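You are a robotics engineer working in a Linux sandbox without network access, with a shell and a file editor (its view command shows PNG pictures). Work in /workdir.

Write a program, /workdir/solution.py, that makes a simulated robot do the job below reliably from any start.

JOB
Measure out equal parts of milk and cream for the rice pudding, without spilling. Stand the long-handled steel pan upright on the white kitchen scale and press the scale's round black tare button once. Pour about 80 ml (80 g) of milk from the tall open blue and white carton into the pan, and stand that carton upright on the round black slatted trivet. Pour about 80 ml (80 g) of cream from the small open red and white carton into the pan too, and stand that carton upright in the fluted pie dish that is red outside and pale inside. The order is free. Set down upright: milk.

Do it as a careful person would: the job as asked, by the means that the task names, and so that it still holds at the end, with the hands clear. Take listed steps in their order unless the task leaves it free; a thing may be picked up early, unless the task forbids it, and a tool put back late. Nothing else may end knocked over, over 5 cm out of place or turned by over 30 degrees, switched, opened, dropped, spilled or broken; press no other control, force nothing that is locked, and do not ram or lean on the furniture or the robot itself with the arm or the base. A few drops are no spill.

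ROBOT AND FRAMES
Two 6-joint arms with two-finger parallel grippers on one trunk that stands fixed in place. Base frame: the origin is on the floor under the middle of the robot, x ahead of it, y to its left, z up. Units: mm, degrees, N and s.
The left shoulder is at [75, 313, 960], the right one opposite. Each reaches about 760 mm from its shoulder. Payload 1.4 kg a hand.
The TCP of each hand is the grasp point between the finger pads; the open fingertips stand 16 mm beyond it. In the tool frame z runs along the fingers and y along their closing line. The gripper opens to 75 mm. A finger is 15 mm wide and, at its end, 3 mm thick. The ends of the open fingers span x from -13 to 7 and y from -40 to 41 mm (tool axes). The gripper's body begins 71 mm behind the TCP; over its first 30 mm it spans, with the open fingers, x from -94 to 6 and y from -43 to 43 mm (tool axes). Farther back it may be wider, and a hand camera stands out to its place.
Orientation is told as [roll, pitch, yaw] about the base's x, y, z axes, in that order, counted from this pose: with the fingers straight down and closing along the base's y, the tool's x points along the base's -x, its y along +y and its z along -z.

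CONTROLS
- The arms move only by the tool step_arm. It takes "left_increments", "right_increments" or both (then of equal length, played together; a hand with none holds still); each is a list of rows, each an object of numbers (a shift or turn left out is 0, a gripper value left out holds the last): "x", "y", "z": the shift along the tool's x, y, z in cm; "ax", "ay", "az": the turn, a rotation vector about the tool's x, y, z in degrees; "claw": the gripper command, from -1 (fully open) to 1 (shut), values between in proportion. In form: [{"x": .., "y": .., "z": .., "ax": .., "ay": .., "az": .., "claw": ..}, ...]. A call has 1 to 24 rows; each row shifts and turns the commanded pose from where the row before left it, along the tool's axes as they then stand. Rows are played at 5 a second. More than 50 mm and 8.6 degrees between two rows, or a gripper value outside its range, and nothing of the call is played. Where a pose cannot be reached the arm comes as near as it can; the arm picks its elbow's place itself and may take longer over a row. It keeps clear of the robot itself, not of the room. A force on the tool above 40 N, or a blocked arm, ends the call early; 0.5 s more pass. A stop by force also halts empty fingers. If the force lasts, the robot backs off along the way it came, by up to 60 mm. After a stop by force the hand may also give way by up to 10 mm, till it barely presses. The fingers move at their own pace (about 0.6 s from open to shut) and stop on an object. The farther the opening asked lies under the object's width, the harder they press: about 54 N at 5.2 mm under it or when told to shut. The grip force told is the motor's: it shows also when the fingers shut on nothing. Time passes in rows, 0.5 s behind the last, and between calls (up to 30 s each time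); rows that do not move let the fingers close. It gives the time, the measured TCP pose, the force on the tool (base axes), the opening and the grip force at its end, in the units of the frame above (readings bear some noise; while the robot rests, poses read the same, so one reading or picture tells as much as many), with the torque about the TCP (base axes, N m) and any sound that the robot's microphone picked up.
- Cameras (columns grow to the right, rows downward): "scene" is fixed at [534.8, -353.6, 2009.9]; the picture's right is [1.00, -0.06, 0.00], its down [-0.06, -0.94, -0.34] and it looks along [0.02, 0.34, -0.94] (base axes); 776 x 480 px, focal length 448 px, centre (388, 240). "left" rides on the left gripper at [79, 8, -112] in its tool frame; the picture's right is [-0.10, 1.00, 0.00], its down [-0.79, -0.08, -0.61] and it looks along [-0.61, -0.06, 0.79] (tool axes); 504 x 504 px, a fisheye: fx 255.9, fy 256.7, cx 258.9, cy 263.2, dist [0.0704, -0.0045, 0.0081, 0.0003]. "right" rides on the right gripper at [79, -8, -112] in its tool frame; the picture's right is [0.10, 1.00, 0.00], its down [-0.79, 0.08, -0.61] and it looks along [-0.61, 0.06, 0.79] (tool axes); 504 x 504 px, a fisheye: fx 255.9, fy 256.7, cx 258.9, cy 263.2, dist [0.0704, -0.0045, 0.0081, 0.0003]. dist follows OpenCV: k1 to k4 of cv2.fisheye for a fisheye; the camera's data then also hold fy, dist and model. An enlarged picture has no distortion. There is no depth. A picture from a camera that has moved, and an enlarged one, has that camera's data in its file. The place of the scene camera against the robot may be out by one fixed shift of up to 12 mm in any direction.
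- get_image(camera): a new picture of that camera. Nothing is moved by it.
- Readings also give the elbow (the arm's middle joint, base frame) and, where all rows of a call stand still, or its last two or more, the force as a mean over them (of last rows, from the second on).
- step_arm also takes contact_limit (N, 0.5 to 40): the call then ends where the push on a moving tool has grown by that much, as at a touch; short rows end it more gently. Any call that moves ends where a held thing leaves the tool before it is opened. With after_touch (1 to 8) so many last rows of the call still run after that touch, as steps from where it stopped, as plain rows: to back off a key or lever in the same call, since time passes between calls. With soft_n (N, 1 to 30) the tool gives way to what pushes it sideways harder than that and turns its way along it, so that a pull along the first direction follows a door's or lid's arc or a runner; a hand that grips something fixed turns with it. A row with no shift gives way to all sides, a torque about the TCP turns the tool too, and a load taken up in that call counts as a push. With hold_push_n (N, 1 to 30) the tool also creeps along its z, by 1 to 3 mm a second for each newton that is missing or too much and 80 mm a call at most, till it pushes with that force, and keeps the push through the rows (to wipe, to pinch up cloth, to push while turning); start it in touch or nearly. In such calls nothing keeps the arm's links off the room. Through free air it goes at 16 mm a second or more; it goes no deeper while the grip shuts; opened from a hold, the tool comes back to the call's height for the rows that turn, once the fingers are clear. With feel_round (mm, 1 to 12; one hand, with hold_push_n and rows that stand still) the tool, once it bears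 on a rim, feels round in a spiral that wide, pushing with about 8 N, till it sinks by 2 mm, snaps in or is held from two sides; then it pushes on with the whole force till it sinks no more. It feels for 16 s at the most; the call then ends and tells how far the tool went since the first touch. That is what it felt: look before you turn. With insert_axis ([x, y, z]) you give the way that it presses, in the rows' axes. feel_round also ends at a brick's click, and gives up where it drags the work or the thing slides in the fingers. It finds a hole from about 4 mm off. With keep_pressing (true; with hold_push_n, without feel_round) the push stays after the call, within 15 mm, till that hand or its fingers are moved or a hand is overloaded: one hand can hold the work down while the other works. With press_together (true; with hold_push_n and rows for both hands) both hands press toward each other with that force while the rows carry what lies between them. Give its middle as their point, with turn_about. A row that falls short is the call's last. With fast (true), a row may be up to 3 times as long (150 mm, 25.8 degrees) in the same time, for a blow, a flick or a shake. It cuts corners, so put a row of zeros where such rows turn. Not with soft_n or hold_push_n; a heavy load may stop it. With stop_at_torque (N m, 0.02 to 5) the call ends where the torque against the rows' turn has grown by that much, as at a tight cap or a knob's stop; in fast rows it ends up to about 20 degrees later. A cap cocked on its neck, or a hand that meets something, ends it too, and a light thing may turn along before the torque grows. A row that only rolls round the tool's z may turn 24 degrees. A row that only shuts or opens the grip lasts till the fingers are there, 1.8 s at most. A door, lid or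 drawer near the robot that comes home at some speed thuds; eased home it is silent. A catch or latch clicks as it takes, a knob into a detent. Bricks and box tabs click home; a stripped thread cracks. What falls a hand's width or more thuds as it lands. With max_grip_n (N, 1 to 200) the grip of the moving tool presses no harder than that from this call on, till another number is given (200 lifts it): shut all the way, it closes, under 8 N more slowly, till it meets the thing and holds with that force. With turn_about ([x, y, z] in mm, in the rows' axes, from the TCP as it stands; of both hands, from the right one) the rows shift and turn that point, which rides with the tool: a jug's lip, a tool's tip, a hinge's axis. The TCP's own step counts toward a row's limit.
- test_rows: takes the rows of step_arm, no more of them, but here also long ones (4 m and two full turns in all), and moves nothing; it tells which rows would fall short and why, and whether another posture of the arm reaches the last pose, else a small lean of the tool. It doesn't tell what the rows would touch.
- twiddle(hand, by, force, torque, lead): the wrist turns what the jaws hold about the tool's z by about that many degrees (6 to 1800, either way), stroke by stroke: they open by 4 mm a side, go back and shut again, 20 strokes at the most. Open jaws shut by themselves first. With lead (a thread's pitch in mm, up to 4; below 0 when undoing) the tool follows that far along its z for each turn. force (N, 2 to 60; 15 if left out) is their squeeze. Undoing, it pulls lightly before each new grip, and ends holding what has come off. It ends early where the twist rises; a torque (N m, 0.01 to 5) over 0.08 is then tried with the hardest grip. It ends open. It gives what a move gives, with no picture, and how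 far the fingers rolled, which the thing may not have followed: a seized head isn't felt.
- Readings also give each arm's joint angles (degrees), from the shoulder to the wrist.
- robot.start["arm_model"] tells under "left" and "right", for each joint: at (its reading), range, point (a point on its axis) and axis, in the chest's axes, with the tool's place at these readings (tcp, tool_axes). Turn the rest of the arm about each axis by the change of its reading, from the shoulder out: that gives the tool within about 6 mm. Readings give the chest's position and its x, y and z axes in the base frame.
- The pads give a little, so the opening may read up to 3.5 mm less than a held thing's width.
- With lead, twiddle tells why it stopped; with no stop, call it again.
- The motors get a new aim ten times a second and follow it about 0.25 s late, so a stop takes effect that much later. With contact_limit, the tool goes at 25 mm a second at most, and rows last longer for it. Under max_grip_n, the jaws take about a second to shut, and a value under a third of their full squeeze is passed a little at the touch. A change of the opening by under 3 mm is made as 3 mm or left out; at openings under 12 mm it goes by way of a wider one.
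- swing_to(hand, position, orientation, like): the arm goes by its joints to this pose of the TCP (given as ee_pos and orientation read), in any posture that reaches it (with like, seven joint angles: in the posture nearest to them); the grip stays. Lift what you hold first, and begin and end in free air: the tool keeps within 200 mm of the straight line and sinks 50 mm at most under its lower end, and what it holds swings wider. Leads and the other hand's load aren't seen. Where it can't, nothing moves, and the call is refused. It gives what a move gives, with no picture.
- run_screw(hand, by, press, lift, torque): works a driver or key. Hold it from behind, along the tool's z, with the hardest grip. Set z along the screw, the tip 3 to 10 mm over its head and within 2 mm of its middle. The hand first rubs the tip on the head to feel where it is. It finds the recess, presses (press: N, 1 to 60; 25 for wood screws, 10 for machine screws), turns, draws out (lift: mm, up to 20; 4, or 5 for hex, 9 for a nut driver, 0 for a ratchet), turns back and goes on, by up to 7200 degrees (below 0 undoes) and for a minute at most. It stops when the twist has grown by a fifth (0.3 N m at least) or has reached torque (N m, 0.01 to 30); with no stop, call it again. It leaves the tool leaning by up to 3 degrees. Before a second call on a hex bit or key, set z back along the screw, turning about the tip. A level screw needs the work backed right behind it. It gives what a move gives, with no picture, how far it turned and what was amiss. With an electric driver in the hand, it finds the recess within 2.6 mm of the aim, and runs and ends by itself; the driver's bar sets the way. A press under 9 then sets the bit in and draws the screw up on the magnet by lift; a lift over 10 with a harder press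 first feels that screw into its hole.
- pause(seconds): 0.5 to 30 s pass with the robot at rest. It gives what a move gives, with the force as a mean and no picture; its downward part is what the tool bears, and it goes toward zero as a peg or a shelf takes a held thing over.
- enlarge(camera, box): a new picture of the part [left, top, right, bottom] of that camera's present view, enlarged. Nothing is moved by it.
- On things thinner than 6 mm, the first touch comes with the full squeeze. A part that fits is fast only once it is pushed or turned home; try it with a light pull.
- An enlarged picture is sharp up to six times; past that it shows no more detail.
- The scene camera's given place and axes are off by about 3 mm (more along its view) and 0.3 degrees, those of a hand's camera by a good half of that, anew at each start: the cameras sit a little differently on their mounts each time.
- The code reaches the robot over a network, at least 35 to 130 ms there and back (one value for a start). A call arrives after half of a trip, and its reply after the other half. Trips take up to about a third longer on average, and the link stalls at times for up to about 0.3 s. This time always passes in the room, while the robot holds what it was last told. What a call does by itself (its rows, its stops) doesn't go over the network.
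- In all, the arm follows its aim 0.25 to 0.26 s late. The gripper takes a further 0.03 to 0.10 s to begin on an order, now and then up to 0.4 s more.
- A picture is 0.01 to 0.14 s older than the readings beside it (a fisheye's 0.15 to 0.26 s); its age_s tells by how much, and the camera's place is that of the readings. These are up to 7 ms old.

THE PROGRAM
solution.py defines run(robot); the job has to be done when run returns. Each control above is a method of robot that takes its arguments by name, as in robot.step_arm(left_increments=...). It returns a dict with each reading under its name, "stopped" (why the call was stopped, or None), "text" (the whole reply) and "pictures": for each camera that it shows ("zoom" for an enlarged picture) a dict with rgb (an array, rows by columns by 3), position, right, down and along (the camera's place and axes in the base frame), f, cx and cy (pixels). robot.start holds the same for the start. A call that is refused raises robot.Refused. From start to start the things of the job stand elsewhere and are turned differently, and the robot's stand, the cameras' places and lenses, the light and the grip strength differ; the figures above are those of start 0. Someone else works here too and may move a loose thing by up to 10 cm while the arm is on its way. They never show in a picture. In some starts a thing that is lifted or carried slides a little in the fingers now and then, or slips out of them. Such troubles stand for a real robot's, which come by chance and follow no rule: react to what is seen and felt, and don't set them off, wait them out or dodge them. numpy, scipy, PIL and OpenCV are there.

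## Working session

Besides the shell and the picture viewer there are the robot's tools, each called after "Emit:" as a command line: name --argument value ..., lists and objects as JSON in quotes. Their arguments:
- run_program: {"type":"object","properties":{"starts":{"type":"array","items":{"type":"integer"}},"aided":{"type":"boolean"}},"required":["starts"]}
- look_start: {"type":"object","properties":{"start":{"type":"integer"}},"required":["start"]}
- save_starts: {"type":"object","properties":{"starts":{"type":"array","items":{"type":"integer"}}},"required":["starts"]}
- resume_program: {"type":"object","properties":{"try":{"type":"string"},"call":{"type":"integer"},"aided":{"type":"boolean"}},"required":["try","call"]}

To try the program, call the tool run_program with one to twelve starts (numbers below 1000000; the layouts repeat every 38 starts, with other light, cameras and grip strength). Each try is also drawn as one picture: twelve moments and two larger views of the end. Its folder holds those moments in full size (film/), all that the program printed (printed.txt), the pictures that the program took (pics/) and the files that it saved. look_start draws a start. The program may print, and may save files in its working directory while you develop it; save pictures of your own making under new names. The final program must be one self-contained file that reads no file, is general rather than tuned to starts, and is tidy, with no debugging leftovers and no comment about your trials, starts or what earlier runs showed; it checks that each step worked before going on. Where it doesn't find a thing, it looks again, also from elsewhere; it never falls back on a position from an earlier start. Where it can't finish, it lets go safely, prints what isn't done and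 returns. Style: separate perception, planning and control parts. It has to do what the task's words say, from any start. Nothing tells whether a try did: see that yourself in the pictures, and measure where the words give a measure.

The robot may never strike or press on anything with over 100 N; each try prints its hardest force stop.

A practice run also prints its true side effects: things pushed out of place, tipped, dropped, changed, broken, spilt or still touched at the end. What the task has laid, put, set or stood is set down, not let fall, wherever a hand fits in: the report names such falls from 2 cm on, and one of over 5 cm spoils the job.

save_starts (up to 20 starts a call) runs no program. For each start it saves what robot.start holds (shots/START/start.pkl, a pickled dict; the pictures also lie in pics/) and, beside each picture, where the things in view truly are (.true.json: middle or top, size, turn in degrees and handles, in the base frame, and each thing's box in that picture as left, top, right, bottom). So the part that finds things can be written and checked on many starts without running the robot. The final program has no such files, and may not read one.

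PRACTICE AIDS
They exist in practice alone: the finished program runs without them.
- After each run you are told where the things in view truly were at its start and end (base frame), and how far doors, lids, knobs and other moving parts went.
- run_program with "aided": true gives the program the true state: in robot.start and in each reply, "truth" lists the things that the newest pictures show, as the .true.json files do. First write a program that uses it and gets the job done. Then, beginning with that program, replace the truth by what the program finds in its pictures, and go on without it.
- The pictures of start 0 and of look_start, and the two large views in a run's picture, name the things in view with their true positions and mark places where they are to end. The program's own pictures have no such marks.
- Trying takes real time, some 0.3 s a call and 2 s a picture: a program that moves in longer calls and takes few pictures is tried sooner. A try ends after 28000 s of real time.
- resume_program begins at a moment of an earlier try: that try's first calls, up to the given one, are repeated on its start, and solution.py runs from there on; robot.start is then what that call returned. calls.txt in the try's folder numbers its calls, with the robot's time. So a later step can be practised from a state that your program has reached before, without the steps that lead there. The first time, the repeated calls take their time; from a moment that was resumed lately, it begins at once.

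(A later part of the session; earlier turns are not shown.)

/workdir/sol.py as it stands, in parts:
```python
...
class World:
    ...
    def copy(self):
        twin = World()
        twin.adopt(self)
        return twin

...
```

View /workdir/v/a.png

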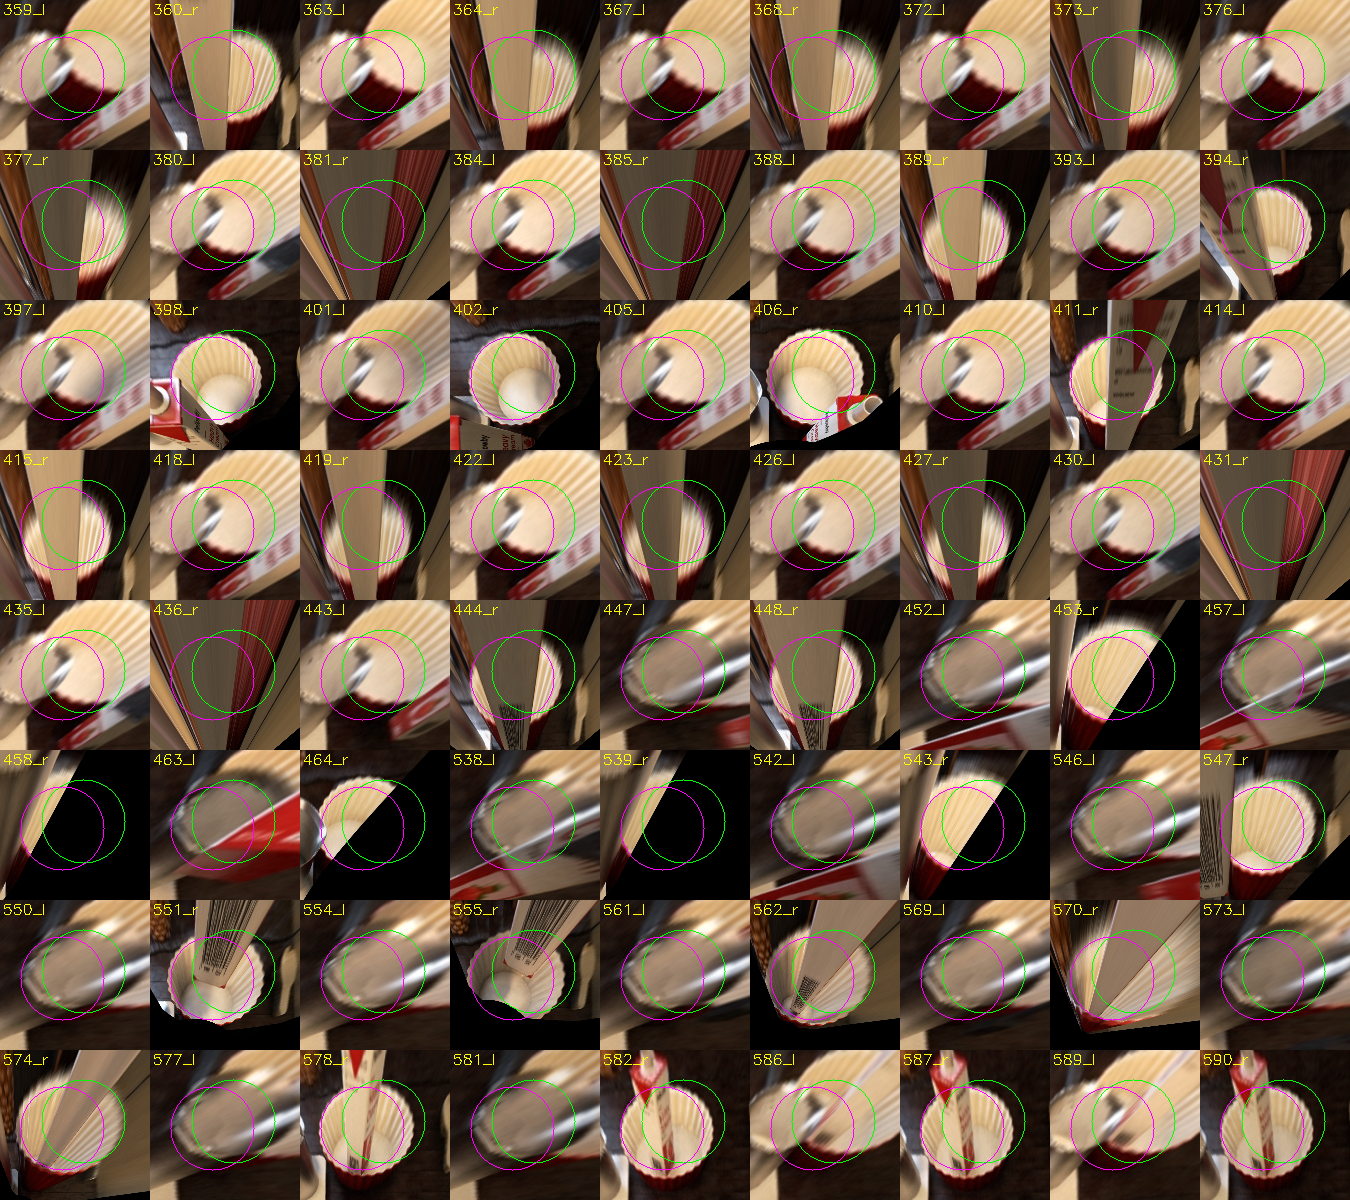

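View /workdir/v/b.png

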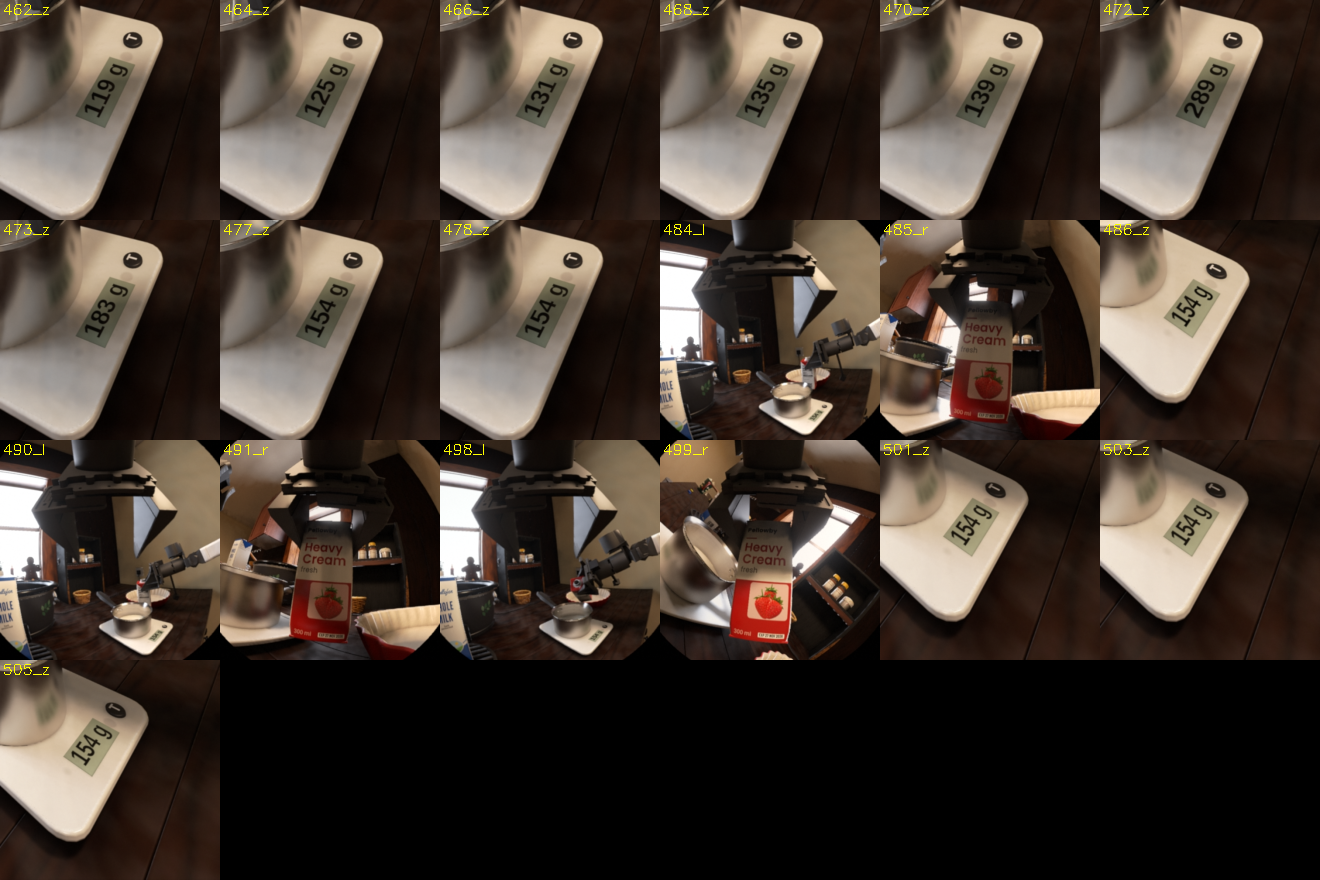

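```bash
cd /workdir && python3 - <<'E'
import glob
for r in sorted(glob.glob('runs/04[56]_start*')):
    n=[int(x.split('/')[-1].split('_')[0]) for x in sorted(glob.glob(r+'/pics/*zoom*.png'))]
    g=[[n[0]]]
    for a,b in zip(n,n[1:]):
        (g[-1].append(b) if b-a<=4 else g.append([b]))
    print(r[-3:],' '.join(f'{x[0]}' if len(x)==1 else f'{x[0]}-{x[-1]}' for x in g),'| re-reads',[b for a,b in zip(n,n[1:]) if b-a==1])
E
grep -n "def pour" -A60 solution.py | sed -n 1,130p
```

```text
422 133 158 204 219-318 408 420-483 | re-reads []
426 131 155 210 223-321 466 483-543 593-594 | re-reads [594]
430 129 155 205 218-314 400 417-482 | re-reads []
438 134 160 210 223-315 382-383 404 425-488 | re-reads [383]
447 126 151 201 214-310 399 417-481 | re-reads []
448 135 160 215 228-322 407 419-478 486 501-624 649-650 683-684 | re-reads [473, 478, 650, 684]
451 133 159 209 222-324 405 426-488 547-548 | re-reads [548]
454 123-125 150-152 200 213-309 389 402-464 | re-reads []
419 129 155 204 217-311 391 408-470 | re-reads []
424 127 153 205 218-314 449 466-530 | re-reads []
433 133 159 209 222-320 409 426-490 541-542 | re-reads [542]
435 133 157 209 222-316 397 410-468 521-522 | re-reads [522]
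442 124 150 200 213-306 386 399-459 | re-reads []
453 133-134 158-159 209 222-322 403 416-480 | re-reads [134, 159]
1331:def pouring(name, pan, way, tilts):
1332-    """Poses of a carton tilted over the pan; way is (heading of the pour, the carton's spin, lip's height)."""
1333-    model, (direction, spin, height) = MODELS[name], way
1334-    attitude, angle = turn("z", direction) @ turn("y", tilts), np.radians(tilts)
1335-    lowest = model.lip[2] * np.cos(angle) + (0.55 * model.width - model.lip[0]) * np.sin(angle)
1336-    z = np.maximum(PAN_HEIGHT + height + np.interp(tilts, (50.0, 70.0, 90.0), (42.0, 14.0, 0.0)), lowest + LIFT - 10.0)
1337-    before = np.interp(tilts, (0.0, 50.0, 90.0), (135.0, 32.0, 18.0))
1338-    lip = shift(*pan[:3, 3]) @ turn("z", direction) @ shift(-before, 0.0, z) @ turn("z", -direction)
1339-    return lip @ attitude @ shift(*-model.lip) @ turn("z", spin)
1340-
1341-
1342-def plan_pour(room, name, held):
1343-    """The best way to pour from a held carton as cost, way, greatest tilt and the poses for the watching hand."""
1344-    model, pan, load = MODELS[name], room.things["pan"], (name, held)
1345-    direction, twist, height = table(np.arange(0.0, 360.0, 12.0), (-90, -75, -60, -40, 40, 60, 75, 90),
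1346-                                     (40.0, 52.0, 66.0, 82.0))
1347-    ways = np.c_[direction, twist - heading(inverse(held)[:3, 2]), height]
1348-    cartons = pouring(name, pan, ways.T[:, :, None], TILTS)
1349-    tools = cartons @ inverse(held)
1350-    costs = room.cost(tools, model.width, load, (), np.sum(TILTS < 105.0))
1351-    likely = np.isfinite(costs[:, 0])
1352-    lips = (cartons[likely] @ turn("z", -ways[likely, 1:2]) @ shift(*model.lip))[..., None, :3, 3]
1353-    stream = carry(inverse(tools[likely]), lips - np.outer(np.arange(0.0, 120.0, 8.0), UP))
1354-    dry = ball_distance(stream, hand_balls(model.width)).min(-1) + np.interp(TILTS, (50.0, 80.0), (20.0, 0.0))
1355-    costs[likely] += np.where(dry > 5.0, ((20.0 - dry).clip(0) / 6.0) ** 2, np.inf)
1356-    left_inside = model.width / 2000.0 * (model.width / 2 - 11.0) ** 2 / np.tan(np.radians((TILTS - 90.0).clip(0.1)))
1357-    costs = np.maximum.accumulate(costs, axis=1) + np.where(TILTS > 100.0, (left_inside / 16.0) ** 2, np.inf)
1358-    costs += ((height[:, None] - 40.0) / 16.0) ** 2
1359-    best = np.inf, None, None, None
1360-    for k in costs.min(1).argsort():
1361-        if costs[k].min() + 1.0 >= best[0]:
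1362-            break
1363-        last = costs[k].argmin()
1364-        sweep = room.balls(room.world.joints(room.side, tools[k, :last + 1]), model.width, load)
1365-        watching, lookouts = room.partner.display_lookouts.rank(sweep[3:], sweep)
1366-        best = min(best, (costs[k, last] + watching, ways[k], TILTS[last], lookouts), key=lambda entry: entry[0])
1367-    return best
1368-
1369-
1370-def onward_cost(room, name, held, stand, pour):
1371-    """The cost of what is to be done with a held thing."""
1372-    cost = plan_stand(room, name, held, stand)[0] if stand in room.things else 0.0
1373-    if pour and np.isfinite(cost):
1374-        cost += plan_pour(room, name, held)[0]
1375-    return cost
1376-
1377-
1378-def plan_grip(first, name, stand, pour, tried):
1379-    """The cost, arm and grip that best serve to take a thing, pour from it if need be and stand it.
1380-
1381-    tried holds the tool poses of earlier attempts; a grip that has failed more than once is shunned.
1382-    """
1383-    (poses, unwelcome), best = grips(name), (np.inf, None, None)
1384-    failures = np.array([sum(not differ(tool, old, 10.0, 6.0) for old in tried) for tool in first.things[name] @ poses])
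1385-    unwelcome = unwelcome + 2.0 * (failures - 1).clip(0)
1386-    for room in (first, first.partner):
1387-        costs = unwelcome + [handling_cost(room, name, room.things[name][None], inverse(grip))[0] for grip in poses]
1388-        for k in costs.argsort():
1389-            if costs[k] < best[0]:
1390-                cost = costs[k] + onward_cost(room, name, inverse(poses[k]), stand, pour)
1391-                best = min(best, (cost, room.side, poses[k]), key=lambda entry: entry[0])
--
1983:    def pour(self, name, way, limit, lookouts):
1984-        """Pour a portion from a held carton while the other hand watches the display."""
1985-        world, body, side = self.world, self.body, self.world.holder[name]
1986-        grams = self.watch(other(side), lookouts)
1987-        zero, tilt = self.zero.setdefault(name, grams), 0.0
1988-
1989-        def tool(tilts):
1990-            return pouring(name, world.pose("pan"), way, tilts) @ inverse(world.pose(name))
1991-
1992-        def tip(goal, speed=None):
1993-            nonlocal tilt
1994-            parts = eased(min(int(np.pi / 2 * abs(goal - tilt) / speed / ROW_TIME) + 2, ROWS_PER_CALL)) if speed else [1.0]
1995-            tilts, tilt = between(tilt, goal, parts), goal
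1996-            body.follow(side, tool(tilts))
1997-
1998-        def read(last):
1999-            for _ in range(2):
2000-                grams = self.weigh([other(side)])
2001-                if grams is not None and -14.0 <= grams - zero - last <= 45.0:
2002-                    body.arms[side].force -= 0.0098 * (grams - zero - last)
2003-                    return grams - zero
2004-            self.blind_spots.append(body.tool(other(side))[:3, 3])
2005-            raise Setback("the scale's display cannot be read")
2006-
2007-        self.travel(side, tool(np.array(0.0)))
2008-        self.need("pan")
2009-        try:
2010-            tip(DRY_TILT, 22.0)
2011-            body.trim(side, weighing=True)
2012-            self.look()
2013-            body.go(side, tool(np.array(DRY_TILT)))
2014-            grams = read(grams - zero)
2015-            while grams < PORTION - SHORTFALL and tilt < limit:
2016-                doser, waited = Doser(MODELS[name], PORTION, grams, body.time), 0
2017-                while not doser.enough() and waited < 8:
2018-                    tip(min(tilt + doser.step(tilt), limit))
2019-                    doser.note(read(doser.grams), body.time)
2020-                    waited += tilt >= limit and doser.rate < 0.5
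2021-                if waited < 8:
2022-                    tip(tilt - min(doser.degrees(tilt, 6.0), 7.0), 6.0)
2023-                body.wait(1.0)
2024-                grams = read(doser.grams)
2025-            self.poured[name] = grams
2026-        finally:
2027-            for goal, speed in ((max(tilt - 25.0, DRY_TILT), 10.0), (DRY_TILT, 20.0), (0.0, 22.0)):
2028-                with contextlib.suppress(Setback):
2029-                    if name in world.holder:
2030-                        tip(min(tilt, goal), speed)
2031-        body.trim(side, weighing=True)
2032-        self.look()
2033-
2034-    def to_pour(self, name):
2035-        return name in CARTONS and name not in self.poured
2036-
2037-    def use(self, name):
2038-        """Do what is due with a held thing, or else set it aside to take it better."""
2039-        world, stand, held = self.world, STANDS[name], self.world.pose(name)
2040-        room = self.room(world.holder[name])
2041-        if self.to_pour(name) and self.stands("pan"):
2042-            cost, *plan = plan_pour(room, name, held)
2043-            if cost < AWKWARD and inverse(held)[2, 3] < MODELS[name].height - 10.0:
```

```bash
cd /workdir && python3 - <<'E'
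import glob,cv2,numpy as np
for r,lo,hi,out in (('runs/045_start426',372,470,'a'),('runs/046_start424',355,446,'b')):
    z=[f for f in sorted(glob.glob(r+'/pics/*.png')) if lo<=int(f.split('/')[-1][:3])<=hi and 'zoom' not in f]
    ims=[]
    for f in z:
        o=cv2.imread(f)[::-1,::-1]
        o=o[150:470,110:430] if 'left' in f else o
        o=cv2.resize(o,(176,176),interpolation=cv2.INTER_AREA).copy();cv2.putText(o,f.split('/')[-1][:5],(2,14),0,.5,(0,255,255),1);ims.append(o)
    while len(ims)%8: ims.append(ims[0]*0)
    cv2.imwrite(f'v/{out}.png',np.vstack([np.hstack(ims[k:k+8]) for k in range(0,len(ims),8)]))
E
```

```text
(no output)
```

View /workdir/v/a.png

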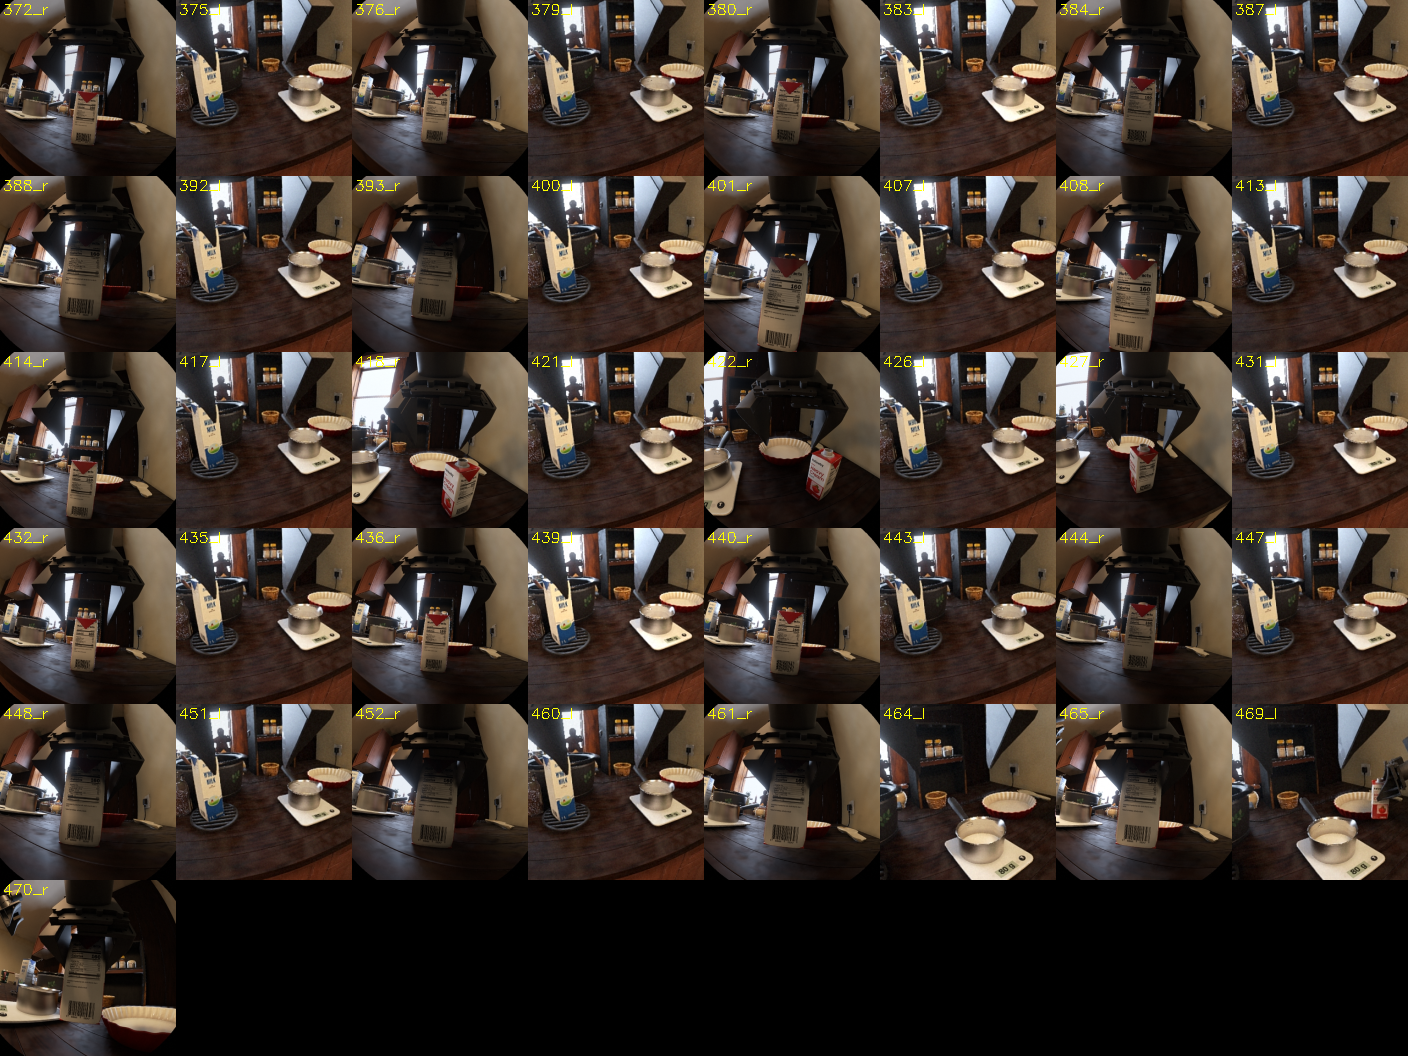

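View /workdir/v/b.png

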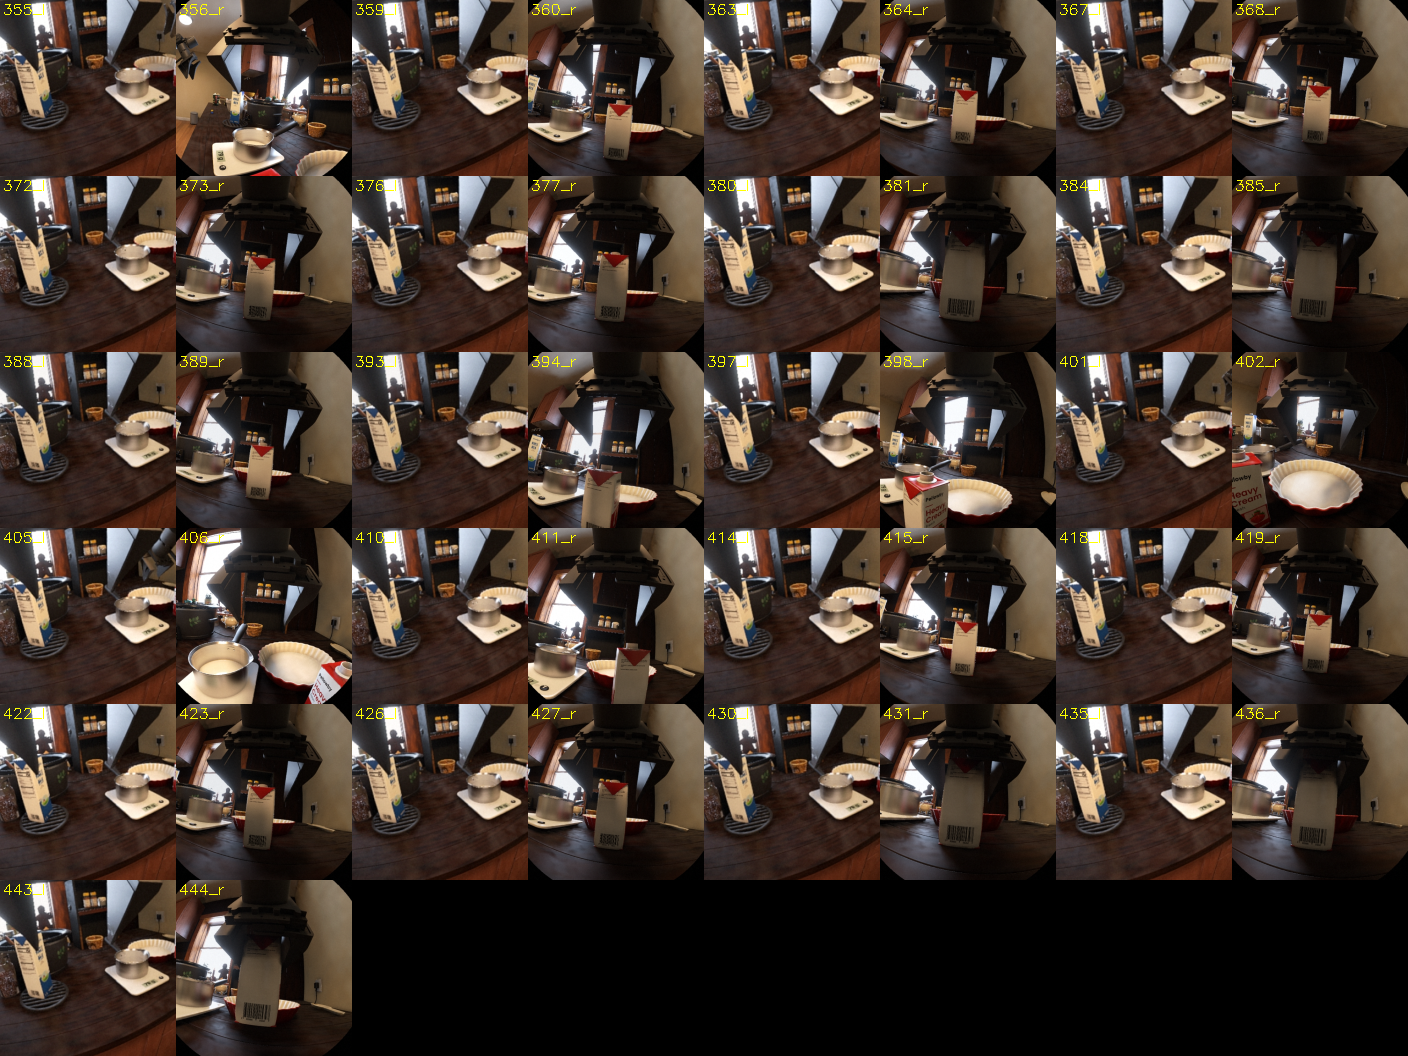

